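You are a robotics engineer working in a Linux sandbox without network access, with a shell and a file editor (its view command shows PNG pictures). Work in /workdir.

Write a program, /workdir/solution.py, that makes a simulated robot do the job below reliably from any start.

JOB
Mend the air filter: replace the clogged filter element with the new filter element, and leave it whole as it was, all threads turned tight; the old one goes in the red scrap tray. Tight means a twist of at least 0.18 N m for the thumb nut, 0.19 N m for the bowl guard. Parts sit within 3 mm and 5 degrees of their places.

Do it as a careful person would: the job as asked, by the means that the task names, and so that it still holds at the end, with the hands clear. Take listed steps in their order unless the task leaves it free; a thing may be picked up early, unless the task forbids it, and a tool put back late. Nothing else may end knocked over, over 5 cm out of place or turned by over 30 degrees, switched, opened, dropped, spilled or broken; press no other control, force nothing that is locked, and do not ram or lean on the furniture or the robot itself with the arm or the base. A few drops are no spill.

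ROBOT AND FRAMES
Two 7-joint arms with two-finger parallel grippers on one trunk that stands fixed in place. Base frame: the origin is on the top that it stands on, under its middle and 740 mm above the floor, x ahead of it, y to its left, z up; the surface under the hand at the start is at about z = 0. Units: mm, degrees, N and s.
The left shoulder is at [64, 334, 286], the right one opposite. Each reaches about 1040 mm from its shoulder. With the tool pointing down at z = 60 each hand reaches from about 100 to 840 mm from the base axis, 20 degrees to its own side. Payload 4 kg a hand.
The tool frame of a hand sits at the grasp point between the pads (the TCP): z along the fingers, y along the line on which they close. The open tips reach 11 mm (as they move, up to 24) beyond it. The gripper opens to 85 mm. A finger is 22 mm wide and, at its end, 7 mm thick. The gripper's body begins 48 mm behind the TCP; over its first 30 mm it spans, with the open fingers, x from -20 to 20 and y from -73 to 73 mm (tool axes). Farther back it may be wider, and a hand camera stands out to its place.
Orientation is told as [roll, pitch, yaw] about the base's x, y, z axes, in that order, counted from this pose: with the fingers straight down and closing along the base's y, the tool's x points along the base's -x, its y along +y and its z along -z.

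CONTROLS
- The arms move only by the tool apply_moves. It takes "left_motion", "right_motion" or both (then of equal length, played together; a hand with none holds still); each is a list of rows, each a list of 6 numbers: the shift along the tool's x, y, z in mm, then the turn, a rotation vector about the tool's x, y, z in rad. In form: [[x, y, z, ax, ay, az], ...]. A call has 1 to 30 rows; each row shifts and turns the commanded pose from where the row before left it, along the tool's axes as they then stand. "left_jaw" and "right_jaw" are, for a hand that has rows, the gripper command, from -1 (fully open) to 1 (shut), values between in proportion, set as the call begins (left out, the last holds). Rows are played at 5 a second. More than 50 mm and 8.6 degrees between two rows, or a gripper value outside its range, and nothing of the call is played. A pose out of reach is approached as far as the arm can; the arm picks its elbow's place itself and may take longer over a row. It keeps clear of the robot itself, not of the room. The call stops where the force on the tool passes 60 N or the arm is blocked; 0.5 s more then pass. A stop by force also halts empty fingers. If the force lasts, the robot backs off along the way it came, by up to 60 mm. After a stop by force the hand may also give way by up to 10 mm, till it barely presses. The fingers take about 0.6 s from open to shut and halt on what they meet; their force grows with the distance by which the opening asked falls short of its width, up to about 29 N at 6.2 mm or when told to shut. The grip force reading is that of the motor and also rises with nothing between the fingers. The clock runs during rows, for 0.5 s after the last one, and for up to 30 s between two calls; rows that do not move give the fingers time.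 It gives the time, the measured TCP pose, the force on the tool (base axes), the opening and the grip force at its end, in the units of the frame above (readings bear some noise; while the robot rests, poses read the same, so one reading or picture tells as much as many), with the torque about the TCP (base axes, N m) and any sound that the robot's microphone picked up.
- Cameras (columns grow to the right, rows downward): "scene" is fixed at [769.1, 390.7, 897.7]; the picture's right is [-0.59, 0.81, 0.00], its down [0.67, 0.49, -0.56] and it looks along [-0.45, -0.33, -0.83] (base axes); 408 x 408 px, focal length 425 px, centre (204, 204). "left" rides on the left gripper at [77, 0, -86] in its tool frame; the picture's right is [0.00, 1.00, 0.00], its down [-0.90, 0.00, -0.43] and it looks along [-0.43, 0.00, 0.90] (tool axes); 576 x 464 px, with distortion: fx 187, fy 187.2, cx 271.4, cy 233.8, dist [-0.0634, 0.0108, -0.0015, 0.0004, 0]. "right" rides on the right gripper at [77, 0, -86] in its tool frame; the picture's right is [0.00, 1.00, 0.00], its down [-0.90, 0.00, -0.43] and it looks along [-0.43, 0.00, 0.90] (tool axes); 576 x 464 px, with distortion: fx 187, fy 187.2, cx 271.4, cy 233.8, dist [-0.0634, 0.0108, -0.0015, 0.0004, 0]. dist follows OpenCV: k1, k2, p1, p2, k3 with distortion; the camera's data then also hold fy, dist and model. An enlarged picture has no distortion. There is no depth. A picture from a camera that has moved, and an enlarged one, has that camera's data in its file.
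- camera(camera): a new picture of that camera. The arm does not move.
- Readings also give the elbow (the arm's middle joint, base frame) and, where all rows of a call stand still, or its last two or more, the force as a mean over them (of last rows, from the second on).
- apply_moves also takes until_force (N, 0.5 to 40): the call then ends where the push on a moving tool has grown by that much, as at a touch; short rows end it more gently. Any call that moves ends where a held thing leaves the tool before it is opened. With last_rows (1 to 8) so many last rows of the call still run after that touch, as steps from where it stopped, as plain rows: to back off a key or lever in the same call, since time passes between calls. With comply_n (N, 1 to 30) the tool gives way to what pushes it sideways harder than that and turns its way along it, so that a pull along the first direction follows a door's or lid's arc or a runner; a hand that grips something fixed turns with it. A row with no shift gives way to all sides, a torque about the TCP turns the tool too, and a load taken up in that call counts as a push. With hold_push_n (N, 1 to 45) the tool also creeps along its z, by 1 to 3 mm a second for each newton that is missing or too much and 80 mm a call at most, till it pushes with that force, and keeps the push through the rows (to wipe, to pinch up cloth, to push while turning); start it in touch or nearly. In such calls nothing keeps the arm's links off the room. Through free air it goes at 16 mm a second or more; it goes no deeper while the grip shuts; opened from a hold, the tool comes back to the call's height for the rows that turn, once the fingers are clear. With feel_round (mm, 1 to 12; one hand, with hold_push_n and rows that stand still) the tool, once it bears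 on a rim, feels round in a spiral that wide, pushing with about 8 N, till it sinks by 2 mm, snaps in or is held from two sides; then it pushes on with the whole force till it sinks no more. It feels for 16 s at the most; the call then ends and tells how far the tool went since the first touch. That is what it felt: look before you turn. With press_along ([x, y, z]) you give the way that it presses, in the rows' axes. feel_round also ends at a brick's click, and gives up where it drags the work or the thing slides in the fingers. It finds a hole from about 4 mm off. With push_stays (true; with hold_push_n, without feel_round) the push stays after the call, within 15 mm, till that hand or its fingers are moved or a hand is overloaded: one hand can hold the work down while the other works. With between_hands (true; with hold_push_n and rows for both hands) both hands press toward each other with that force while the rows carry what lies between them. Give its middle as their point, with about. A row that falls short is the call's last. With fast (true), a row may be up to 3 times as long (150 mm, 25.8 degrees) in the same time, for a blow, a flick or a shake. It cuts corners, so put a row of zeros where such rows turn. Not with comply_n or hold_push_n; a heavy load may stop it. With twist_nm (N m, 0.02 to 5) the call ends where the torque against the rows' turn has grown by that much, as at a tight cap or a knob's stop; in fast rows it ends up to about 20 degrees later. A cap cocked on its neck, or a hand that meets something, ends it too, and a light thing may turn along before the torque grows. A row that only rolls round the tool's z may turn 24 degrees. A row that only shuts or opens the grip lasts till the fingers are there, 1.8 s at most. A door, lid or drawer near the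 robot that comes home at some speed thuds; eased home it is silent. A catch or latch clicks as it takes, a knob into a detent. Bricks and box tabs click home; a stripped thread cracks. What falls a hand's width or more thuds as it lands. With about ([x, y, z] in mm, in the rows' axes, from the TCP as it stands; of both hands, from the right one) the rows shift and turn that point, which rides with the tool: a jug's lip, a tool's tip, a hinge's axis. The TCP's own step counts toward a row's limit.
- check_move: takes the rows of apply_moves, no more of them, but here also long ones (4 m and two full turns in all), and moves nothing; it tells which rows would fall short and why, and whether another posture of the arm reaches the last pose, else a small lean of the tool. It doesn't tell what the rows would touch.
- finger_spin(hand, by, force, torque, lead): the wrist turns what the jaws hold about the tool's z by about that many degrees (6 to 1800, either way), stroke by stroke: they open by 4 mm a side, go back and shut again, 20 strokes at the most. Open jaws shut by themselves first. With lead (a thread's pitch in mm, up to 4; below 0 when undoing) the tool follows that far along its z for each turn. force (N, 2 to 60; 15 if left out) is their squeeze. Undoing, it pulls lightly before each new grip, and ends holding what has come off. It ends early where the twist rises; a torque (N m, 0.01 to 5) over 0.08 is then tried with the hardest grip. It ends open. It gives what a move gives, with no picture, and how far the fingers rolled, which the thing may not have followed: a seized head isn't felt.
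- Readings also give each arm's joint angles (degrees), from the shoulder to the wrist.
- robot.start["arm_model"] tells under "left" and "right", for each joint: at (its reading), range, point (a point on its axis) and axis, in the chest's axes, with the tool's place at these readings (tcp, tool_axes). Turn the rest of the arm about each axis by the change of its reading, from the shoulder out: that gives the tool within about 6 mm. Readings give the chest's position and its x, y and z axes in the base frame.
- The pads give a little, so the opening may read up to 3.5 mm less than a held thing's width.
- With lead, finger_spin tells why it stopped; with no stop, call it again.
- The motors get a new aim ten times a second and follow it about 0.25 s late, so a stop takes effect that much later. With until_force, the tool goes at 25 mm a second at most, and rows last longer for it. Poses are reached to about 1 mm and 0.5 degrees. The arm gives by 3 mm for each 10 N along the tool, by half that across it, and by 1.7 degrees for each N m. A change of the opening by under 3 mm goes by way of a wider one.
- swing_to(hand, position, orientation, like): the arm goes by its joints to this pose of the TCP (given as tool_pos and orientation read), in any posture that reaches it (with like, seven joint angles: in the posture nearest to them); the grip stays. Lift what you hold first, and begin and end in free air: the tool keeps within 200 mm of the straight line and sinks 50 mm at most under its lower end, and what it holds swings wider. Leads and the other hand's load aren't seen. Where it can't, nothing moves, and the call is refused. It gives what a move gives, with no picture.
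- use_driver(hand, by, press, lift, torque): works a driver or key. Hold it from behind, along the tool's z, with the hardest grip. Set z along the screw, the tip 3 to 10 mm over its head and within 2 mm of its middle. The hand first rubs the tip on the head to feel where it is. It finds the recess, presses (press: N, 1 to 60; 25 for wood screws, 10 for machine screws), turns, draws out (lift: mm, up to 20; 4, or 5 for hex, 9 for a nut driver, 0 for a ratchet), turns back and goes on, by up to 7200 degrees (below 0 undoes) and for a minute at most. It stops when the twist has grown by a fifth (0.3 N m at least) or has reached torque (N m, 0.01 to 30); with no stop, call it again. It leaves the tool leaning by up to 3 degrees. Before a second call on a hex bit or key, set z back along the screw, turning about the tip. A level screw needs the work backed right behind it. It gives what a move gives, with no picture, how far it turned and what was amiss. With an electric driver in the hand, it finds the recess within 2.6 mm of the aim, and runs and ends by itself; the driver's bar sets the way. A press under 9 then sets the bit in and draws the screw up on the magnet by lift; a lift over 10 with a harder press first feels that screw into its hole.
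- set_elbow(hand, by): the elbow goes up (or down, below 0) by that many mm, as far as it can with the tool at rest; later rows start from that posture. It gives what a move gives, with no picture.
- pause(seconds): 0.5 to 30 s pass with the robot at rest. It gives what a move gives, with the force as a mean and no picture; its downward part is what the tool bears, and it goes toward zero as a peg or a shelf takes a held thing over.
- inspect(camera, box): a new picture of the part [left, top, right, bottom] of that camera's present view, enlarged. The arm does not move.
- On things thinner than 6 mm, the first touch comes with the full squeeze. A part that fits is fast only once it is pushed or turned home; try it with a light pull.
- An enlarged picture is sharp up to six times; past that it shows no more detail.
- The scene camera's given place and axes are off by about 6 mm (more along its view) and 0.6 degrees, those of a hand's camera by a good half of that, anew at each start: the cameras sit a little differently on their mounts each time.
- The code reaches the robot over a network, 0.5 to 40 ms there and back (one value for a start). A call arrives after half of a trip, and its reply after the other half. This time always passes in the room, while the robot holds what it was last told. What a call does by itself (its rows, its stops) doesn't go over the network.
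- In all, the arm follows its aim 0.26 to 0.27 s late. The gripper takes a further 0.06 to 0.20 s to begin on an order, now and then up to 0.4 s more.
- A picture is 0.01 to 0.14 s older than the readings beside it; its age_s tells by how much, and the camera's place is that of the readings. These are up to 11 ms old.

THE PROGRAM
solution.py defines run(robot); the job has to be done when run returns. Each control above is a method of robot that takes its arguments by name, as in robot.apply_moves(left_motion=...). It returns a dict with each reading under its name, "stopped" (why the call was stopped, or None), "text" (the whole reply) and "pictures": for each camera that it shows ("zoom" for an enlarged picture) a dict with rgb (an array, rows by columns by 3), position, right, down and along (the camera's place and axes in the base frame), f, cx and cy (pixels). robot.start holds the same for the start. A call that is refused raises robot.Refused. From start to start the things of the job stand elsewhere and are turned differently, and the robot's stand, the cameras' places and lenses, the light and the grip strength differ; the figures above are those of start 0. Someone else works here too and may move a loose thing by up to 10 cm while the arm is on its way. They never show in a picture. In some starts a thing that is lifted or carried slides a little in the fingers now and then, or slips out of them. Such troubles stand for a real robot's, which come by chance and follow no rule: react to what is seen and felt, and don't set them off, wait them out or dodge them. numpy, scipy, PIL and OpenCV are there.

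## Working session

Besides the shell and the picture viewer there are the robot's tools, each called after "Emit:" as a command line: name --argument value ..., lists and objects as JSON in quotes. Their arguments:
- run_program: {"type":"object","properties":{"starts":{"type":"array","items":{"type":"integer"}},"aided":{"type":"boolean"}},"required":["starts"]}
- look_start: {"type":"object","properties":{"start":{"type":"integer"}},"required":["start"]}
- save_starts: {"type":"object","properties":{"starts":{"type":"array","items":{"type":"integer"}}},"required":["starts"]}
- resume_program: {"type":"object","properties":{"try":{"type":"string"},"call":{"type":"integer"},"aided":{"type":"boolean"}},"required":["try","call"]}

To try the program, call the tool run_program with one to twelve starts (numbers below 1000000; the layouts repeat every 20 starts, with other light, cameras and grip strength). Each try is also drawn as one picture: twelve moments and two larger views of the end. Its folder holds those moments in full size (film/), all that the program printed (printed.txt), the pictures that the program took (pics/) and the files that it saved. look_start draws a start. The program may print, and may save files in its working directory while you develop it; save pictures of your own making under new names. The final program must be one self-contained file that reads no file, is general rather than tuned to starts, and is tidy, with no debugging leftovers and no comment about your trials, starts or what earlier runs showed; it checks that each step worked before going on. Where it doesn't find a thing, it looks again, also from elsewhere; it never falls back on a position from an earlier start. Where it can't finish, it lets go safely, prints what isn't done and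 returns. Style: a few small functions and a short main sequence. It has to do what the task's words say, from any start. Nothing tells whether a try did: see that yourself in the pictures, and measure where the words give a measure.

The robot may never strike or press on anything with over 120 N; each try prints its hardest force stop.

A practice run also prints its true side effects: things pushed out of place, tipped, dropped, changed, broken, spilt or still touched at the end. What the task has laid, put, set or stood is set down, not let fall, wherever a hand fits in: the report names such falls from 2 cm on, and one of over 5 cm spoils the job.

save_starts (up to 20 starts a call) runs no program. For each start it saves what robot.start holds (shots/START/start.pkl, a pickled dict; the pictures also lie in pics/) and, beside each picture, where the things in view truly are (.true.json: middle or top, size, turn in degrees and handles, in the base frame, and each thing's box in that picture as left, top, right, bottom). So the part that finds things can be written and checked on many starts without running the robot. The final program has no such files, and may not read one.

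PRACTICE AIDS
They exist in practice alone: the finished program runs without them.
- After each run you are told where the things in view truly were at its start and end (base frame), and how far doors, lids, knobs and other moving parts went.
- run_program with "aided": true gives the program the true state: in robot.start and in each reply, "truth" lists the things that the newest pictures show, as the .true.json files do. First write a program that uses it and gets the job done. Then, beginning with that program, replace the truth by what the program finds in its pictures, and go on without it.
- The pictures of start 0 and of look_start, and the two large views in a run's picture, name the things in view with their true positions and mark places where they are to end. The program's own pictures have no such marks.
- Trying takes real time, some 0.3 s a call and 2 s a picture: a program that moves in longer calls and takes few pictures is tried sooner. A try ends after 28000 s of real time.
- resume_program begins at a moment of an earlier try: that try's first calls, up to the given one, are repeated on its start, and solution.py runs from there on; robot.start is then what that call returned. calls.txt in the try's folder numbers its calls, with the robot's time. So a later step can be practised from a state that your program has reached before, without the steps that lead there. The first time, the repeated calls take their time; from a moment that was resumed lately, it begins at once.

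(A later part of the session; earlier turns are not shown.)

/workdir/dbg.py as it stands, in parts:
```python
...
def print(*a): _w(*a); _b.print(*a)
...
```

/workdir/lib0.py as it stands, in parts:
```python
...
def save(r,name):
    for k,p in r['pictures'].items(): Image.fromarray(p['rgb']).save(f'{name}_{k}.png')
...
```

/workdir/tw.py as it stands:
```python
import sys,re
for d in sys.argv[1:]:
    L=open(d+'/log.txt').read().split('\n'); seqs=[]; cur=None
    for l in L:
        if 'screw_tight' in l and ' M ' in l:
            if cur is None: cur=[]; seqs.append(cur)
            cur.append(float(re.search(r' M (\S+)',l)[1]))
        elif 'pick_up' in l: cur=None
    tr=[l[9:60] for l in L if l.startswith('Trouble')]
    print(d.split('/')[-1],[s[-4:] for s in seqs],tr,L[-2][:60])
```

```bash
cd /workdir; cat > solution.py <<'E'
import numpy as np
def run(robot):
    s='right'
    def turn():
        return [t.get('turn', t) for t in robot.camera(camera=s).get('truth', []) if t['name']=='thumb nut']
    print('start', turn())
    out=[]
    for i in range(26):
        r=robot.apply_moves(right_motion=[[0,0,0,0,0,-float(np.radians(1.5))],[0]*6,[0]*6])
        out.append((r['right_orientation'][2], r['right_torque'][2], turn() if i%2 else ''))
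    print(*out,sep='\n')
E
sed -n '/^319 /,/^321 /p' runs/036_start111/log.txt | cut -c1-140; grep -n "^319\|^320" runs/036_start111/calls.txt | cut -c1-200
```

```text
319 662.6 put_on/screw_tight/stroke/roll 3 [390.0, -85.2, 153.5] e [1.0, 0.5, -3.2] [-0.1, 0.0, -135.1] j7 -16.9 F [-0.35, -0.43, 0.07] M 0.
320 663.5 put_on/release 1 [390.0, -85.2, 153.5] e [1.0, 0.5, -3.2] [-0.1, 0.0, -135.6] j7 -17.3 F [0.05, 0.13, -0.16] M 0.03 el 644.5 gf 0.
321 664.6 put_on/rise_to 2 [390.7, -85.2, 210.9] e [1.7, 0.5, -4.1] [-0.1, 0.1, -135.6] j7 -12.8 F [-0.4, -0.2, 0.9] M 0.03 el 661.4 gf 0.1 
319:319 662.6 s apply_moves
320:320 663.5 s apply_moves
```

Emit:
resume_program --try "036_start111" --call 319 --aided true

```text
start 111: the program ran to its end; ended at 690 s after 40 calls; force stops 0; side effects: af nut is still touched; picture: runs/037_start111/film.png
truly, at the start (base frame, mm): swirl ring middle [390.0, -85.0, 71.0], turned 0.0 degrees; new filter element middle [248.0, -207.0, 20.0], turned -176.0 degrees; clear filter bowl middle [390.0, -85.0, 112.0], turned 0.0 degrees; bowl guard middle [390.0, -85.0, 103.0], turned 0.0 degrees; clogged filter element middle [390.0, -85.0, 96.0], turned 0.0 degrees; scrap top [625.0, -85.0, 4.0], turned 0.0 degrees; air filter leaflet middle [462.0, 174.0, 133.0], turned 12.0 degrees
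truly, at the end (base frame, mm): swirl ring middle [390.0, -85.0, 71.0], turned 0.0 degrees; new filter element middle [390.0, -86.0, 96.0], turned 57.0 degrees; baffle disc middle [390.0, -84.0, 122.0], turned 148.0 degrees; clear filter bowl middle [230.0, -96.0, 52.0], turned -150.0 degrees; thumb nut middle [390.0, -85.0, 135.0], turned -54.0 degrees; bowl guard middle [430.0, -237.0, 52.0], turned 171.0 degrees; clogged filter element middle [625.0, -85.0, 24.0], turned -80.0 degrees; scrap top [625.0, -85.0, 4.0], turned 0.0 degrees; air filter leaflet middle [462.0, 174.0, 133.0], turned 12.0 degrees; red scrap tray middle [625.0, -85.0, 18.0], turned 0.0 degrees
start [{'name': 'thumb nut', 'centre': [390.0, -85.0, 135.0], 'size': [27.0, 27.0, 14.0], 'yaw': -80.0, 'tilt': 0, 'foot_top_z': [128.0, 142.0]}]
(-134.3, -0.16, '')
(-132.7, -0.1, [{'name': 'thumb nut', 'centre': [390.0, -85.0, 135.0], 'size': [27.0, 27.0, 14.0], 'yaw': -80.0, 'tilt': 0, 'foot_top_z': [128.0, 142.0]}])
(-131.2, -0.12, '')
(-129.5, 0.14, [{'name': 'thumb nut', 'centre': [390.0, -85.0, 135.0], 'size': [27.0, 27.0, 14.0], 'yaw': -80.0, 'tilt': 0, 'foot_top_z': [128.0, 142.0]}])
(-128.3, -0.03, '')
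(-126.9, -0.17, [{'name': 'thumb nut', 'centre': [390.0, -85.0, 135.0], 'size': [27.0, 27.0, 14.0], 'yaw': -80.0, 'tilt': 0, 'foot_top_z': [128.0, 142.0]}])
(-125.7, -0.08, '')
(-124.0, -0.2, [{'name': 'thumb nut', 'centre': [390.0, -85.0, 135.0], 'size': [27.0, 27.0, 14.0], 'yaw': -80.0, 'tilt': 0, 'foot_top_z': [128.0, 142.0]}])
(-122.8, -0.3, '')
(-121.2, -0.36, [{'name': 'thumb nut', 'centre': [390.0, -85.0, 135.0], 'size': [27.0, 27.0, 14.0], 'yaw': -78.0, 'tilt': 0, 'foot_top_z': [128.0, 142.0]}])
(-119.5, -0.15, '')
(-118.1, -0.11, [{'name': 'thumb nut', 'centre': [390.0, -85.0, 135.0], 'size': [27.0, 27.0, 14.0], 'yaw': -75.0, 'tilt': 0, 'foot_top_z': [128.0, 142.0]}])
(-116.4, -0.19, '')
(-115.1, -0.28, [{'name': 'thumb nut', 'centre': [390.0, -85.0, 135.0], 'size': [27.0, 27.0, 14.0], 'yaw': -73.0, 'tilt': 0, 'foot_top_z': [128.0, 142.0]}])
(-113.6, -0.23, '')
(-111.9, -0.19, [{'name': 'thumb nut', 'centre': [390.0, -85.0, 135.0], 'size': [27.0, 27.0, 14.0], 'yaw': -69.0, 'tilt': 0, 'foot_top_z': [128.0, 142.0]}])
(-110.6, -0.21, '')
(-108.8, -0.03, [{'name': 'thumb nut', 'centre': [390.0, -85.0, 135.0], 'size': [27.0, 27.0, 14.0], 'yaw': -66.0, 'tilt': 0, 'foot_top_z': [128.0, 142.0]}])
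(-107.4, -0.07, '')
(-106.0, -0.09, [{'name': 'thumb nut', 'centre': [390.0, -85.0, 135.0], 'size': [27.0, 27.0, 14.0], 'yaw': -64.0, 'tilt': 0, 'foot_top_z': [128.0, 142.0]}])
(-104.3, -0.12, '')
(-102.9, -0.13, [{'name': 'thumb nut', 'centre': [390.0, -85.0, 135.0], 'size': [27.0, 27.0, 14.0], 'yaw': -60.0, 'tilt': 0, 'foot_top_z': [128.0, 142.0]}])
(-101.2, -0.11, '')
(-99.9, -0.13, [{'name': 'thumb nut', 'centre': [390.0, -85.0, 135.0], 'size': [27.0, 27.0, 14.0], 'yaw': -57.0, 'tilt': 0, 'foot_top_z': [128.0, 142.0]}])
(-98.4, -0.1, '')
(-97.0, -0.08, [{'name': 'thumb nut', 'centre': [390.0, -85.0, 135.0], 'size': [27.0, 27.0, 14.0], 'yaw': -54.0, 'tilt': 0, 'foot_top_z': [128.0, 142.0]}])
```

```bash
cd /workdir; cat > solution.py <<'E'
import numpy as np
def run(robot):
    s='right'
    def turn():
        return [t['yaw'] for t in robot.camera(camera=s).get('truth', []) if t['name']=='thumb nut']
    print('start', turn())
    for i in range(22):
        r=robot.apply_moves(right_motion=[[0,0,0,0,0,float(np.radians(3))],[0]*6,[0]*6])
        a=[r['right_torque'][2]]+[robot.pause(seconds=0.5)['right_torque'][2] for _ in range(4)]
        b=[robot.apply_moves(right_motion=[[0]*6]*8)['right_torque'][2] for _ in range(2)]
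        print(r['right_orientation'][2], a, b, round(np.mean(a+b),2), r['right_opening'], turn(), [v for k,v in r.items() if 'sound' in k])
    print(r['text'])
E
```

```text
(no output)
```

Emit:
resume_program --try "036_start111" --call 305 --aided true

```text
start 111: the program ran to its end; ended at 851 s after 177 calls; force stops 0; side effects: af nut is still touched; picture: runs/038_start111/film.png
truly, at the start (base frame, mm): swirl ring middle [390.0, -85.0, 71.0], turned 0.0 degrees; new filter element middle [248.0, -207.0, 20.0], turned -176.0 degrees; clear filter bowl middle [390.0, -85.0, 112.0], turned 0.0 degrees; bowl guard middle [390.0, -85.0, 103.0], turned 0.0 degrees; clogged filter element middle [390.0, -85.0, 96.0], turned 0.0 degrees; scrap top [625.0, -85.0, 4.0], turned 0.0 degrees; air filter leaflet middle [462.0, 174.0, 133.0], turned 12.0 degrees
truly, at the end (base frame, mm): swirl ring middle [390.0, -85.0, 71.0], turned 0.0 degrees; new filter element middle [390.0, -86.0, 96.0], turned 56.0 degrees; baffle disc middle [390.0, -84.0, 122.0], turned 147.0 degrees; clear filter bowl middle [230.0, -96.0, 52.0], turned -150.0 degrees; thumb nut middle [390.0, -85.0, 135.0], turned -82.0 degrees; bowl guard middle [430.0, -237.0, 52.0], turned 171.0 degrees; clogged filter element middle [625.0, -85.0, 24.0], turned -80.0 degrees; scrap top [625.0, -85.0, 4.0], turned 0.0 degrees; air filter leaflet middle [462.0, 174.0, 133.0], turned 12.0 degrees; red scrap tray middle [625.0, -85.0, 18.0], turned 0.0 degrees
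start [-58.0]
-92.6 [0.1, 0.09, 0.07, 0.07, 0.03] [0.07, 0.04] 0.07 27.2 [-62.0] []
-95.4 [0.14, 0.11, 0.06, 0.06, 0.02] [0.04, 0.06] 0.07 27.2 [-64.0] []
-98.4 [0.13, 0.08, 0.06, 0.08, 0.07] [0.08, 0.05] 0.08 27.2 [-67.0] []
-101.6 [0.09, 0.11, 0.05, 0.0, 0.08] [0.04, -0.05] 0.05 27.2 [-67.0] []
-104.2 [0.06, 0.05, 0.01, 0.05, -0.01] [0.03, -0.02] 0.02 27.2 [-67.0] []
-107.4 [0.07, 0.02, -0.01, 0.0, 0.0] [-0.01, -0.05] 0.0 26.5 [-67.0] []
-110.6 [0.11, 0.11, 0.05, 0.03, 0.05] [-0.04, -0.01] 0.04 26.3 [-67.0] []
-113.3 [0.17, 0.06, 0.06, -0.03, 0.08] [-0.03, 0.03] 0.05 26.3 [-69.0] []
-116.3 [0.23, 0.14, 0.12, 0.09, -0.05] [0.03, 0.15] 0.1 26.3 [-71.0] []
-119.4 [0.26, 0.05, 0.21, 0.21, 0.18] [-0.09, -0.02] 0.11 26.3 [-74.0] []
-122.3 [0.25, 0.03, 0.15, 0.15, 0.25] [0.24, 0.2] 0.18 26.3 [-76.0] []
-125.2 [0.14, 0.31, 0.05, 0.04, 0.25] [0.25, 0.2] 0.18 26.7 [-78.0] []
-128.0 [0.35, 0.25, 0.12, 0.17, -0.03] [0.21, 0.24] 0.19 26.7 [-80.0] []
-130.9 [0.3, 0.34, 0.35, 0.09, -0.01] [0.06, 0.17] 0.19 26.7 [-82.0] []
-134.2 [0.29, 0.1, 0.22, -0.06, -0.1] [0.19, 0.05] 0.1 27.3 [-82.0] []
-137.1 [0.3, 0.1, 0.0, 0.17, 0.15] [0.09, -0.06] 0.11 27.3 [-83.0] []
-140.0 [0.27, 0.08, 0.22, 0.2, 0.17] [0.12, 0.12] 0.17 27.3 [-83.0] []
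-143.3 [0.21, 0.17, 0.06, 0.15, -0.12] [-0.15, -0.16] 0.02 27.3 [-83.0] []
-146.5 [0.18, -0.14, -0.1, -0.12, 0.04] [0.13, -0.04] -0.01 27.3 [-83.0] []
-149.3 [0.0, -0.15, -0.14, -0.07, -0.24] [0.0, 0.06] -0.08 27.3 [-83.0] []
-152.5 [0.1, -0.13, -0.07, -0.27, 0.02] [-0.09, -0.24] -0.1 26.7 [-82.0] []
-155.4 [0.09, 0.12, -0.13, 0.15, -0.06] [0.07, -0.21] 0.0 26.7 [-82.0] []
clock: 843.2
left_tool_pos: [350.4, 300.2, 440.4]
left_orientation: [0.0, -0.2, 48.1]
left_ft_force: [0.1, -0.7, -0.2]
left_mean force: [0.01, -0.2, -0.09]
left_torque: [0.02, 0.0, 0.02]
left_opening: 85.3
left_grip_force: 0.0
left_joint angles: [5.6, -2.7, -0.1, 84.7, 0.1, 97.9, 126.2]
left_elbow: [38.9, 337.7, 705.9]
right_tool_pos: [389.5, -85.4, 151.8]
right_orientation: [-0.1, -0.1, -155.4]
right_ft_force: [0.5, 0.1, 1.3]
right_mean force: [0.06, 0.63, -0.01]
right_torque: [-0.08, -0.06, 0.09]
right_opening: 26.7
right_grip_force: 30.6
right_joint angles: [6.5, 31.6, -43.3, 105.7, 26.4, 53.4, -37.2]
right_elbow: [274.6, -312.1, 646.5]
right joints allow a turn about the tool's z of: [230.0, -250.0]
chest position: [0.0, -0.0, 285.6]
chest axes: [[1.0, 0.0, 0.0], [0.0, 1.0, 0.0], [0.0, 0.0, 1.0]]
```

```bash
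cd /workdir; cat main.py dbg.py > solution.py
```

```text
(no output)
```

Emit:
run_program --starts '[112,113,114,115,116,117,118,119,120,121,122,123]'

```text
start 112: the program ran to its end; ended at 778 s after 365 calls; force stops 0; side effects: none; picture: runs/039_start112/film.png
truly, at the start (base frame, mm): swirl ring middle [390.0, -85.0, 71.0], turned 0.0 degrees; new filter element middle [353.0, -7.0, 20.0], turned -55.0 degrees; clear filter bowl middle [390.0, -85.0, 112.0], turned 0.0 degrees; thumb nut middle [390.0, -85.0, 135.0], turned 0.0 degrees; bowl guard middle [390.0, -85.0, 103.0], turned 0.0 degrees; clogged filter element middle [390.0, -85.0, 96.0], turned 0.0 degrees; scrap top [625.0, -85.0, 4.0], turned 0.0 degrees; air filter leaflet middle [505.0, 206.0, 133.0], turned 1.0 degrees; red scrap tray middle [625.0, -85.0, 18.0], turned 0.0 degrees
truly, at the end (base frame, mm): swirl ring middle [391.0, -85.0, 71.0], turned 1.0 degrees; new filter element middle [390.0, -85.0, 96.0], turned -55.0 degrees; clear filter bowl middle [390.0, -85.0, 112.0], turned 135.0 degrees; thumb nut middle [390.0, -85.0, 135.0], turned 83.0 degrees; bowl guard middle [390.0, -85.0, 103.0], turned 170.0 degrees; clogged filter element middle [625.0, -83.0, 24.0], turned 96.0 degrees; scrap top [625.0, -85.0, 4.0], turned 0.0 degrees; red scrap tray middle [625.0, -85.0, 18.0], turned 0.0 degrees; air filter leaflet middle [505.0, 206.0, 133.0], turned 1.0 degrees
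Trouble: the baffle disc is no longer where it was.
The filter is mended.

start 113: the program ran to its end; ended at 820 s after 375 calls; force stops 0; side effects: none; picture: runs/039_start113/film.png
truly, at the start (base frame, mm): new filter element middle [742.0, 31.0, 20.0], turned -35.0 degrees; clear filter bowl middle [460.0, 85.0, 112.0], turned 180.0 degrees; bowl guard middle [460.0, 85.0, 103.0], turned 180.0 degrees; scrap top [225.0, 85.0, 4.0], turned 180.0 degrees; air filter leaflet middle [383.0, -103.0, 133.0], turned 178.0 degrees; red scrap tray middle [225.0, 85.0, 18.0], turned 180.0 degrees
truly, at the end (base frame, mm): swirl ring middle [460.0, 85.0, 71.0], turned 180.0 degrees; new filter element middle [459.0, 85.0, 96.0], turned -102.0 degrees; baffle disc middle [460.0, 85.0, 122.0], turned 139.0 degrees; clear filter bowl middle [460.0, 84.0, 112.0], turned -76.0 degrees; thumb nut middle [460.0, 85.0, 135.0], turned -108.0 degrees; bowl guard middle [460.0, 85.0, 103.0], turned -123.0 degrees; clogged filter element middle [227.0, 84.0, 24.0], turned 119.0 degrees; scrap top [225.0, 85.0, 4.0], turned 180.0 degrees; air filter leaflet middle [383.0, -103.0, 133.0], turned 178.0 degrees; red scrap tray middle [225.0, 85.0, 18.0], turned 180.0 degrees
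The filter is mended.

start 114: the program ran to its end; ended at 783 s after 378 calls; force stops 0; side effects: none; picture: runs/039_start114/film.png
truly, at the start (base frame, mm): new filter element middle [192.0, -73.0, 20.0], turned -35.0 degrees; clear filter bowl middle [390.0, -85.0, 112.0], turned 0.0 degrees; bowl guard middle [390.0, -85.0, 103.0], turned 0.0 degrees; clogged filter element middle [390.0, -85.0, 96.0], turned 0.0 degrees; scrap top [625.0, -85.0, 4.0], turned 0.0 degrees; air filter leaflet middle [431.0, 148.0, 133.0], turned -17.0 degrees
truly, at the end (base frame, mm): new filter element middle [389.0, -85.0, 96.0], turned 165.0 degrees; clear filter bowl middle [390.0, -85.0, 112.0], turned 57.0 degrees; bowl guard middle [390.0, -85.0, 103.0], turned -141.0 degrees; clogged filter element middle [626.0, -83.0, 24.0], turned 48.0 degrees; scrap top [625.0, -85.0, 4.0], turned 0.0 degrees; air filter leaflet middle [431.0, 148.0, 133.0], turned -17.0 degrees; red scrap tray middle [625.0, -85.0, 18.0], turned 0.0 degrees
Trouble: the new element is no longer where it was.
The filter is mended.

start 115: the program ran to its end; ended at 709 s after 342 calls; force stops 0; side effects: none; picture: runs/039_start115/film.png
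truly, at the start (base frame, mm): swirl ring middle [410.0, 85.0, 71.0], turned -180.0 degrees; new filter element middle [367.0, 230.0, 20.0], turned 77.0 degrees; clear filter bowl middle [410.0, 85.0, 112.0], turned 180.0 degrees; bowl guard middle [410.0, 85.0, 103.0], turned 180.0 degrees; clogged filter element middle [410.0, 85.0, 96.0], turned -180.0 degrees; scrap top [175.0, 85.0, 4.0], turned -180.0 degrees; air filter leaflet middle [339.0, -220.0, 133.0], turned 178.0 degrees; red scrap tray middle [175.0, 85.0, 18.0], turned -180.0 degrees
truly, at the end (base frame, mm): swirl ring middle [410.0, 85.0, 71.0], turned 180.0 degrees; new filter element middle [410.0, 85.0, 96.0], turned 152.0 degrees; clear filter bowl middle [410.0, 85.0, 112.0], turned -166.0 degrees; bowl guard middle [410.0, 85.0, 103.0], turned -163.0 degrees; clogged filter element middle [175.0, 83.0, 24.0], turned 69.0 degrees; scrap top [175.0, 85.0, 4.0], turned 180.0 degrees; air filter leaflet middle [339.0, -220.0, 133.0], turned 178.0 degrees; red scrap tray middle [175.0, 85.0, 18.0], turned 180.0 degrees
The filter is mended.

start 116: the program ran to its end; ended at 825 s after 388 calls; force stops 0; side effects: none; picture: runs/039_start116/film.png
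truly, at the start (base frame, mm): new filter element middle [348.0, -224.0, 20.0], turned -32.0 degrees; clear filter bowl middle [390.0, -85.0, 112.0], turned 0.0 degrees; bowl guard middle [390.0, -85.0, 103.0], turned 0.0 degrees; clogged filter element middle [390.0, -85.0, 96.0], turned 0.0 degrees; scrap top [625.0, -85.0, 4.0], turned 0.0 degrees; air filter leaflet middle [337.0, 106.0, 133.0], turned 3.0 degrees
truly, at the end (base frame, mm): new filter element middle [390.0, -86.0, 96.0], turned -22.0 degrees; baffle disc middle [390.0, -86.0, 122.0], turned 56.0 degrees; clear filter bowl middle [390.0, -85.0, 112.0], turned 72.0 degrees; thumb nut middle [390.0, -85.0, 135.0], turned -77.0 degrees; bowl guard middle [390.0, -85.0, 103.0], turned -151.0 degrees; clogged filter element middle [626.0, -84.0, 24.0], turned 38.0 degrees; scrap top [625.0, -85.0, 4.0], turned 0.0 degrees; air filter leaflet middle [337.0, 106.0, 133.0], turned 3.0 degrees; red scrap tray middle [625.0, -85.0, 18.0], turned 0.0 degrees
Trouble: the bowl slid in the fingers.
The filter is mended.

start 117: the program ran to its end; ended at 894 s after 413 calls; force stops 0; side effects: none; picture: runs/039_start117/film.png
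truly, at the start (base frame, mm): new filter element middle [312.0, 10.0, 20.0], turned 176.0 degrees; clear filter bowl middle [390.0, -85.0, 112.0], turned 0.0 degrees; bowl guard middle [390.0, -85.0, 103.0], turned 0.0 degrees; clogged filter element middle [390.0, -85.0, 96.0], turned 0.0 degrees; scrap top [625.0, -85.0, 4.0], turned 0.0 degrees; air filter leaflet middle [527.0, 242.0, 133.0], turned 7.0 degrees
truly, at the end (base frame, mm): new filter element middle [390.0, -85.0, 96.0], turned 175.0 degrees; clear filter bowl middle [390.0, -85.0, 112.0], turned -96.0 degrees; thumb nut middle [390.0, -85.0, 135.0], turned 70.0 degrees; bowl guard middle [390.0, -85.0, 103.0], turned 116.0 degrees; clogged filter element middle [625.0, -83.0, 24.0], turned 42.0 degrees; scrap top [625.0, -85.0, 4.0], turned 0.0 degrees; red scrap tray middle [625.0, -85.0, 18.0], turned 0.0 degrees; air filter leaflet middle [527.0, 242.0, 133.0], turned 7.0 degrees
Trouble: the baffle disc slipped out of the fingers.
The filter is mended.

start 118: the program ran to its end; ended at 782 s after 382 calls; force stops 0; side effects: none; picture: runs/039_start118/film.png
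truly, at the start (base frame, mm): swirl ring middle [390.0, -85.0, 71.0], turned 0.0 degrees; new filter element middle [173.0, -121.0, 20.0], turned 160.0 degrees; clear filter bowl middle [390.0, -85.0, 112.0], turned 0.0 degrees; bowl guard middle [390.0, -85.0, 103.0], turned 0.0 degrees; clogged filter element middle [390.0, -85.0, 96.0], turned 0.0 degrees; scrap top [625.0, -85.0, 4.0], turned 0.0 degrees; air filter leaflet middle [444.0, 156.0, 133.0], turned -8.0 degrees; red scrap tray middle [625.0, -85.0, 18.0], turned 0.0 degrees
truly, at the end (base frame, mm): swirl ring middle [390.0, -85.0, 71.0], turned 0.0 degrees; new filter element middle [390.0, -86.0, 96.0], turned 27.0 degrees; clear filter bowl middle [390.0, -84.0, 112.0], turned 61.0 degrees; bowl guard middle [390.0, -85.0, 103.0], turned -122.0 degrees; clogged filter element middle [625.0, -83.0, 24.0], turned 98.0 degrees; scrap top [625.0, -85.0, 4.0], turned 0.0 degrees; air filter leaflet middle [444.0, 156.0, 133.0], turned -8.0 degrees; red scrap tray middle [625.0, -85.0, 18.0], turned 0.0 degrees
The filter is mended.

start 119: the program ran to its end; ended at 830 s after 392 calls; force stops 0; side effects: none; picture: runs/039_start119/film.png
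truly, at the start (base frame, mm): swirl ring middle [390.0, -85.0, 71.0], turned 0.0 degrees; new filter element middle [178.0, -152.0, 20.0], turned 22.0 degrees; clear filter bowl middle [390.0, -85.0, 112.0], turned 0.0 degrees; bowl guard middle [390.0, -85.0, 103.0], turned 0.0 degrees; clogged filter element middle [390.0, -85.0, 96.0], turned 0.0 degrees; scrap top [625.0, -85.0, 4.0], turned 0.0 degrees; air filter leaflet middle [403.0, 174.0, 133.0], turned 10.0 degrees
truly, at the end (base frame, mm): swirl ring middle [390.0, -86.0, 71.0], turned 0.0 degrees; new filter element middle [390.0, -86.0, 96.0], turned -127.0 degrees; clear filter bowl middle [391.0, -85.0, 112.0], turned 40.0 degrees; thumb nut middle [390.0, -85.0, 135.0], turned -114.0 degrees; bowl guard middle [390.0, -85.0, 103.0], turned -128.0 degrees; clogged filter element middle [626.0, -84.0, 24.0], turned 40.0 degrees; scrap top [625.0, -85.0, 4.0], turned 0.0 degrees; air filter leaflet middle [403.0, 174.0, 133.0], turned 10.0 degrees; red scrap tray middle [625.0, -85.0, 18.0], turned 0.0 degrees
Trouble: the thumb nut slipped out of the fingers.
The filter is mended.

start 120: the program ran to its end; ended at 747 s after 374 calls; force stops 0; side effects: none; picture: runs/039_start120/film.png
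truly, at the start (base frame, mm): swirl ring middle [360.0, 85.0, 71.0], turned 180.0 degrees; new filter element middle [592.0, 129.0, 20.0], turned -157.0 degrees; clear filter bowl middle [360.0, 85.0, 112.0], turned 180.0 degrees; bowl guard middle [360.0, 85.0, 103.0], turned 180.0 degrees; clogged filter element middle [360.0, 85.0, 96.0], turned 180.0 degrees; scrap top [125.0, 85.0, 4.0], turned 180.0 degrees; air filter leaflet middle [451.0, -183.0, 133.0], turned 173.0 degrees
truly, at the end (base frame, mm): swirl ring middle [360.0, 85.0, 71.0], turned 180.0 degrees; new filter element middle [360.0, 85.0, 96.0], turned -158.0 degrees; baffle disc middle [360.0, 85.0, 122.0], turned 50.0 degrees; clear filter bowl middle [359.0, 85.0, 112.0], turned 31.0 degrees; thumb nut middle [360.0, 85.0, 135.0], turned -126.0 degrees; bowl guard middle [360.0, 85.0, 103.0], turned -123.0 degrees; clogged filter element middle [127.0, 85.0, 24.0], turned -116.0 degrees; scrap top [125.0, 85.0, 4.0], turned 180.0 degrees; air filter leaflet middle [451.0, -183.0, 133.0], turned 173.0 degrees; red scrap tray middle [125.0, 85.0, 18.0], turned 180.0 degrees
The filter is mended.

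start 121: the program ran to its end; ended at 716 s after 345 calls; force stops 0; side effects: none; picture: runs/039_start121/film.png
truly, at the start (base frame, mm): swirl ring middle [410.0, 85.0, 71.0], turned 180.0 degrees; new filter element middle [514.0, 148.0, 20.0], turned -135.0 degrees; clear filter bowl middle [410.0, 85.0, 112.0], turned 180.0 degrees; bowl guard middle [410.0, 85.0, 103.0], turned 180.0 degrees; scrap top [175.0, 85.0, 4.0], turned 180.0 degrees; air filter leaflet middle [459.0, -184.0, 133.0], turned 172.0 degrees; red scrap tray middle [175.0, 85.0, 18.0], turned 180.0 degrees
truly, at the end (base frame, mm): swirl ring middle [410.0, 85.0, 71.0], turned 180.0 degrees; new filter element middle [410.0, 84.0, 96.0], turned -136.0 degrees; baffle disc middle [409.0, 85.0, 122.0], turned 167.0 degrees; clear filter bowl middle [410.0, 84.0, 112.0], turned -168.0 degrees; thumb nut middle [410.0, 85.0, 135.0], turned -83.0 degrees; bowl guard middle [410.0, 85.0, 103.0], turned -107.0 degrees; clogged filter element middle [175.0, 83.0, 24.0], turned 42.0 degrees; scrap top [175.0, 85.0, 4.0], turned 180.0 degrees; air filter leaflet middle [459.0, -184.0, 133.0], turned 172.0 degrees; red scrap tray middle [175.0, 85.0, 18.0], turned 180.0 degrees
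The filter is mended.

start 122: the program ran to its end; ended at 806 s after 383 calls; force stops 0; side effects: none; picture: runs/039_start122/film.png
truly, at the start (base frame, mm): swirl ring middle [460.0, 85.0, 71.0], turned -180.0 degrees; new filter element middle [753.0, 28.0, 20.0], turned -36.0 degrees; clear filter bowl middle [460.0, 85.0, 112.0], turned 180.0 degrees; bowl guard middle [460.0, 85.0, 103.0], turned 180.0 degrees; clogged filter element middle [460.0, 85.0, 96.0], turned -180.0 degrees; scrap top [225.0, 85.0, 4.0], turned -180.0 degrees; air filter leaflet middle [471.0, -215.0, 133.0], turned 164.0 degrees; red scrap tray middle [225.0, 85.0, 18.0], turned -180.0 degrees
truly, at the end (base frame, mm): swirl ring middle [460.0, 85.0, 71.0], turned 180.0 degrees; new filter element middle [461.0, 85.0, 96.0], turned -102.0 degrees; baffle disc middle [460.0, 85.0, 122.0], turned -112.0 degrees; clear filter bowl middle [460.0, 85.0, 112.0], turned 144.0 degrees; thumb nut middle [460.0, 85.0, 135.0], turned -65.0 degrees; bowl guard middle [460.0, 85.0, 103.0], turned 14.0 degrees; clogged filter element middle [225.0, 83.0, 24.0], turned 40.0 degrees; scrap top [225.0, 85.0, 4.0], turned 180.0 degrees; air filter leaflet middle [471.0, -215.0, 133.0], turned 164.0 degrees; red scrap tray middle [225.0, 85.0, 18.0], turned 180.0 degrees
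The filter is mended.

start 123: the program ran to its end; ended at 735 s after 368 calls; force stops 0; side effects: none; picture: runs/039_start123/film.png
truly, at the start (base frame, mm): new filter element middle [238.0, -51.0, 20.0], turned 165.0 degrees; clear filter bowl middle [390.0, -85.0, 112.0], turned 0.0 degrees; bowl guard middle [390.0, -85.0, 103.0], turned 0.0 degrees; clogged filter element middle [390.0, -85.0, 96.0], turned 0.0 degrees; scrap top [625.0, -85.0, 4.0], turned 0.0 degrees; air filter leaflet middle [405.0, 122.0, 133.0], turned 0.0 degrees
truly, at the end (base frame, mm): new filter element middle [390.0, -86.0, 96.0], turned 164.0 degrees; clear filter bowl middle [390.0, -85.0, 112.0], turned -10.0 degrees; thumb nut middle [390.0, -85.0, 135.0], turned -65.0 degrees; bowl guard middle [390.0, -85.0, 103.0], turned -119.0 degrees; clogged filter element middle [625.0, -84.0, 24.0], turned 74.0 degrees; scrap top [625.0, -85.0, 4.0], turned 0.0 degrees; air filter leaflet middle [405.0, 122.0, 133.0], turned 0.0 degrees; red scrap tray middle [625.0, -85.0, 18.0], turned 0.0 degrees
The filter is mended.
```

```bash
cd /workdir; python tw.py runs/039_*; grep -n -B6 -A14 "Trouble" runs/039_start117/log.txt | cut -c1-170; grep -n "baffle" runs/039_start117/log.txt | cut -c1-120; ls runs/039_start117/pics | grep png | tr '\n' ' '; cat psheet.py
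```

```text
039_start112 [[0.14, 0.29, 0.27, 0.41], [0.23, 0.3, 0.3, 0.33]] ['the baffle disc is no longer where it was.'] The filter is mended.
039_start113 [[0.26, 0.31, 0.36, 0.32], [0.24, 0.28, 0.27, 0.34]] [] The filter is mended.
039_start114 [[0.29, 0.25, 0.39, 0.46], [0.25, 0.29, 0.36, 0.35]] ['the new element is no longer where it was.'] The filter is mended.
039_start115 [[0.18, 0.3, 0.3, 0.37], [0.26, 0.33, 0.33, 0.54]] [] The filter is mended.
039_start116 [[0.32, 0.22, 0.37, 0.39], [0.25, 0.29, 0.32, 0.34]] ['the bowl slid in the fingers.'] The filter is mended.
039_start117 [[-0.07, 0.16, 0.29, 0.27], [0.25, 0.34, 0.38, 0.32]] ['the baffle disc slipped out of the fingers.'] The filter is mended.
039_start118 [[-0.06, 0.02, 0.2, 0.45], [0.25, 0.28, 0.35, 0.35]] [] The filter is mended.
039_start119 [[0.1, 0.03, 0.31, 0.35], [0.25, 0.33, 0.31, 0.36]] ['the thumb nut slipped out of the fingers.'] The filter is mended.
039_start120 [[0.31, 0.31, 0.17, 0.3], [0.24, 0.27, 0.32, 0.36]] [] The filter is mended.
039_start121 [[0.2, 0.41, 0.16, 0.27], [0.22, 0.3, 0.28, 0.3]] [] The filter is mended.
039_start122 [[0.12, 0.29, 0.29, 0.35], [0.08, 0.28, 0.32, 0.31]] [] The filter is mended.
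039_start123 [[0.25, 0.33, 0.34, 0.35], [0.19, 0.28, 0.3, 0.32]] [] The filter is mended.
289-196 456.9 put_on/pick_up/feel_to 7 [389.0, -324.9, 24.9] e [-0.2, 0.4, -2.1] [0.3, 0.0, 178.2] j7 -9.7 F [-0.1, 0.6, 1.2] M -0.01 el 633.2 gf 0.1 op 64.4  
290-197 457.6 put_on/pick_up/settle 1 [388.8, -325.2, 26.9] e [-0.6, 0.4, -0.9] [0.2, 0.0, 178.2] j7 -9.6 F [0.8, -0.3, 0.2] M -0.02 el 636.5 gf 0.1 op 64.7  
291-198 459.3 put_on/pick_up/grasp 1 [389.1, -325.1, 26.9] e [-0.3, 0.5, -0.9] [0.2, 0.1, 178.2] j7 -9.6 F [0.03, 0.03, -0.12] M -0.02 el 636.5 gf 38.6 op 37.8  
292-199 inspect put_on/lower_on/load_offset/zoom real 696
293-   > sight ['baffle disc'] [0.83, [-0.29, 0.17]]
294-200 461.6 put_on/lower_on/travel/rise_to 7 [389.4, -323.5, 207.8] e [0.0, 2.1, -8.2] [0.3, 0.4, 178.3] j7 -5.5 F [-0.1, -0.2, 1.0] M -0.01 el 702.8 gf 31.5 op 0.0 the
295:Trouble: the baffle disc slipped out of the fingers.
296-201 462.4 recover/rise_to 1 [389.1, -322.7, 214.6] e [-0.3, 0.8, -0.4] [0.3, 0.4, 178.4] j7 -5.5 F [-0.1, -0.2, 0.6] M -0.01 el 698.6 gf 31.0 op 0.0  
297-202 464.0 swing_to make_ready/find/look_down/travel/swing [312.7, -326.3, 300.0] [0.1, 0.1, -178.4] [-9.7, -6.4, -9.1, 113.8, -1.0, 72.4, 2.6] op 0.0 
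298-203 inspect put_on/pick_up/make_ready/find/zoom real 703
299-   > pick_out ['baffle disc'] [0.89, [395.52, -234.95]]
300-204 466.1 swing_to make_ready/find/look_down/travel/swing [322.5, -256.4, 300.2] [0.1, 0.0, -163.3] [5.9, -3.5, -8.9, 111.2, -0.5, 72.2, 2.1] op 0.0 
301-205 inspect put_on/pick_up/make_ready/find/zoom real 707
302-   > pick_out ['baffle disc'] [0.87, [395.29, -234.78]]
303-206 467.9 swing_to make_ready/find/look_down/travel/swing [386.0, -244.8, 300.1] [0.0, -0.1, -164.5] [6.4, 5.5, -8.8, 102.3, 0.9, 72.4, 0.1] op 0.0 
304-207 inspect take/pick_up/make_ready/find/zoom real 712
305-   > pick_out ['bowl guard'] [0.87, [460.6, -225.6]]
306-208 471.3 swing_to take_off/take/pick_up/travel/swing [460.9, -225.4, 214.7] [-0.1, 0.1, 156.1] [16.5, 19.6, 2.7, 100.6, -1.1, 59.7, -37.2] op 0.0 
307-209 474.8 take/pick_up/travel/feel_to 15 [460.6, -225.7, 150.1] e [-0.0, -0.1, 0.1] [-0.1, 0.1, 156.2] j7 -36.8 F [0.1, -0.6, 0.5] M -0.02 el 667.7 gf 0.0 op 82.9  
308-210 inspect make_ready/take_off/take/pick_up/zoom real 720
309-   > sight ['bowl guard'] [0.82, [460.49, -225.87]]
284:   > pick_out ['baffle disc'] [0.9, [389.47, -324.76]]
288:   > sight ['baffle disc'] [0.9, [389.21, -325.33]]
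293:   > sight ['baffle disc'] [0.83, [-0.29, 0.17]]
295:Trouble: the baffle disc slipped out of the fingers.
299:   > pick_out ['baffle disc'] [0.89, [395.52, -234.95]]
302:   > pick_out ['baffle disc'] [0.87, [395.29, -234.78]]
322:   > pick_out ['baffle disc'] [0.89, [395.57, -234.96]]
342:   > pick_out ['baffle disc'] [0.88, [395.3, -234.86]]
346:   > sight ['baffle disc'] [0.66, [395.65, -235.74]]
351:   > sight ['baffle disc'] [0.62, [0.32, 0.24]]
355:   > sight ['baffle disc'] [0.69, [0.31, 0.23]]
000_left.png 000_right.png 000_scene.png 001_left.png 002_right.png 008_zoom.png 012_zoom.png 017_zoom.png 022_zoom.png 024_zoom.png 061_right.png 077_right.png 157_right.png 172_right.png 193_right.png 201_right.png 204_zoom.png 208_zoom.png 217_zoom.png 220_zoom.png 229_zoom.png 232_zoom.png 236_zoom.png 240_zoom.png 243_zoom.png 245_zoom.png 248_zoom.png 253_right.png 261_zoom.png 263_zoom.png 266_zoom.png 272_right.png 280_zoom.png 283_zoom.png 287_zoom.png 291_zoom.png 300_zoom.png 303_zoom.png 308_zoom.png 311_zoom.png 389_zoom.png 393_zoom.png 397_zoom.png 401_zoom.png 409_zoom.png 413_zoom.png 422_zoom.png 425_zoom.png import sys,pickle,cv2,numpy as np
out,cols,sc=sys.argv[1],int(sys.argv[2]),float(sys.argv[3])
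ims=[]
for f in sys.argv[4:]:
    d=pickle.load(open(f,'rb'));im=np.zeros((464,576,3),np.uint8);r=d['pic']['rgb'];im[:r.shape[0],:r.shape[1]]=r
    im=cv2.resize(im,None,fx=sc,fy=sc,interpolation=cv2.INTER_AREA)
    cv2.putText(im,f.split('/')[-1][:-4],(3,14),0,.45,(255,0,255),1);ims.append(im)
while len(ims)%cols:ims.append(ims[0]*0)
cv2.imwrite(out,np.vstack([np.hstack(ims[i:i+cols]) for i in range(0,len(ims),cols)])[...,::-1])
```

```bash
cd /workdir; python - <<'E'
from PIL import Image, ImageDraw
ns=[232,236,280,283,287,291,389,393]
ns=[229,232,236,283,287,291,300,303]
W=Image.new('RGB',(4*330,2*330))
for i,n in enumerate(ns):
    im=Image.open(f'runs/039_start117/pics/{n:03d}_zoom.png').convert('RGB'); im.thumbnail((330,330)); ImageDraw.Draw(im).text((4,4),str(n),fill=(255,0,255)); W.paste(im,(i%4*330,i//4*330))
W.save('v/b117.png')
E
```

```text
(no output)
```

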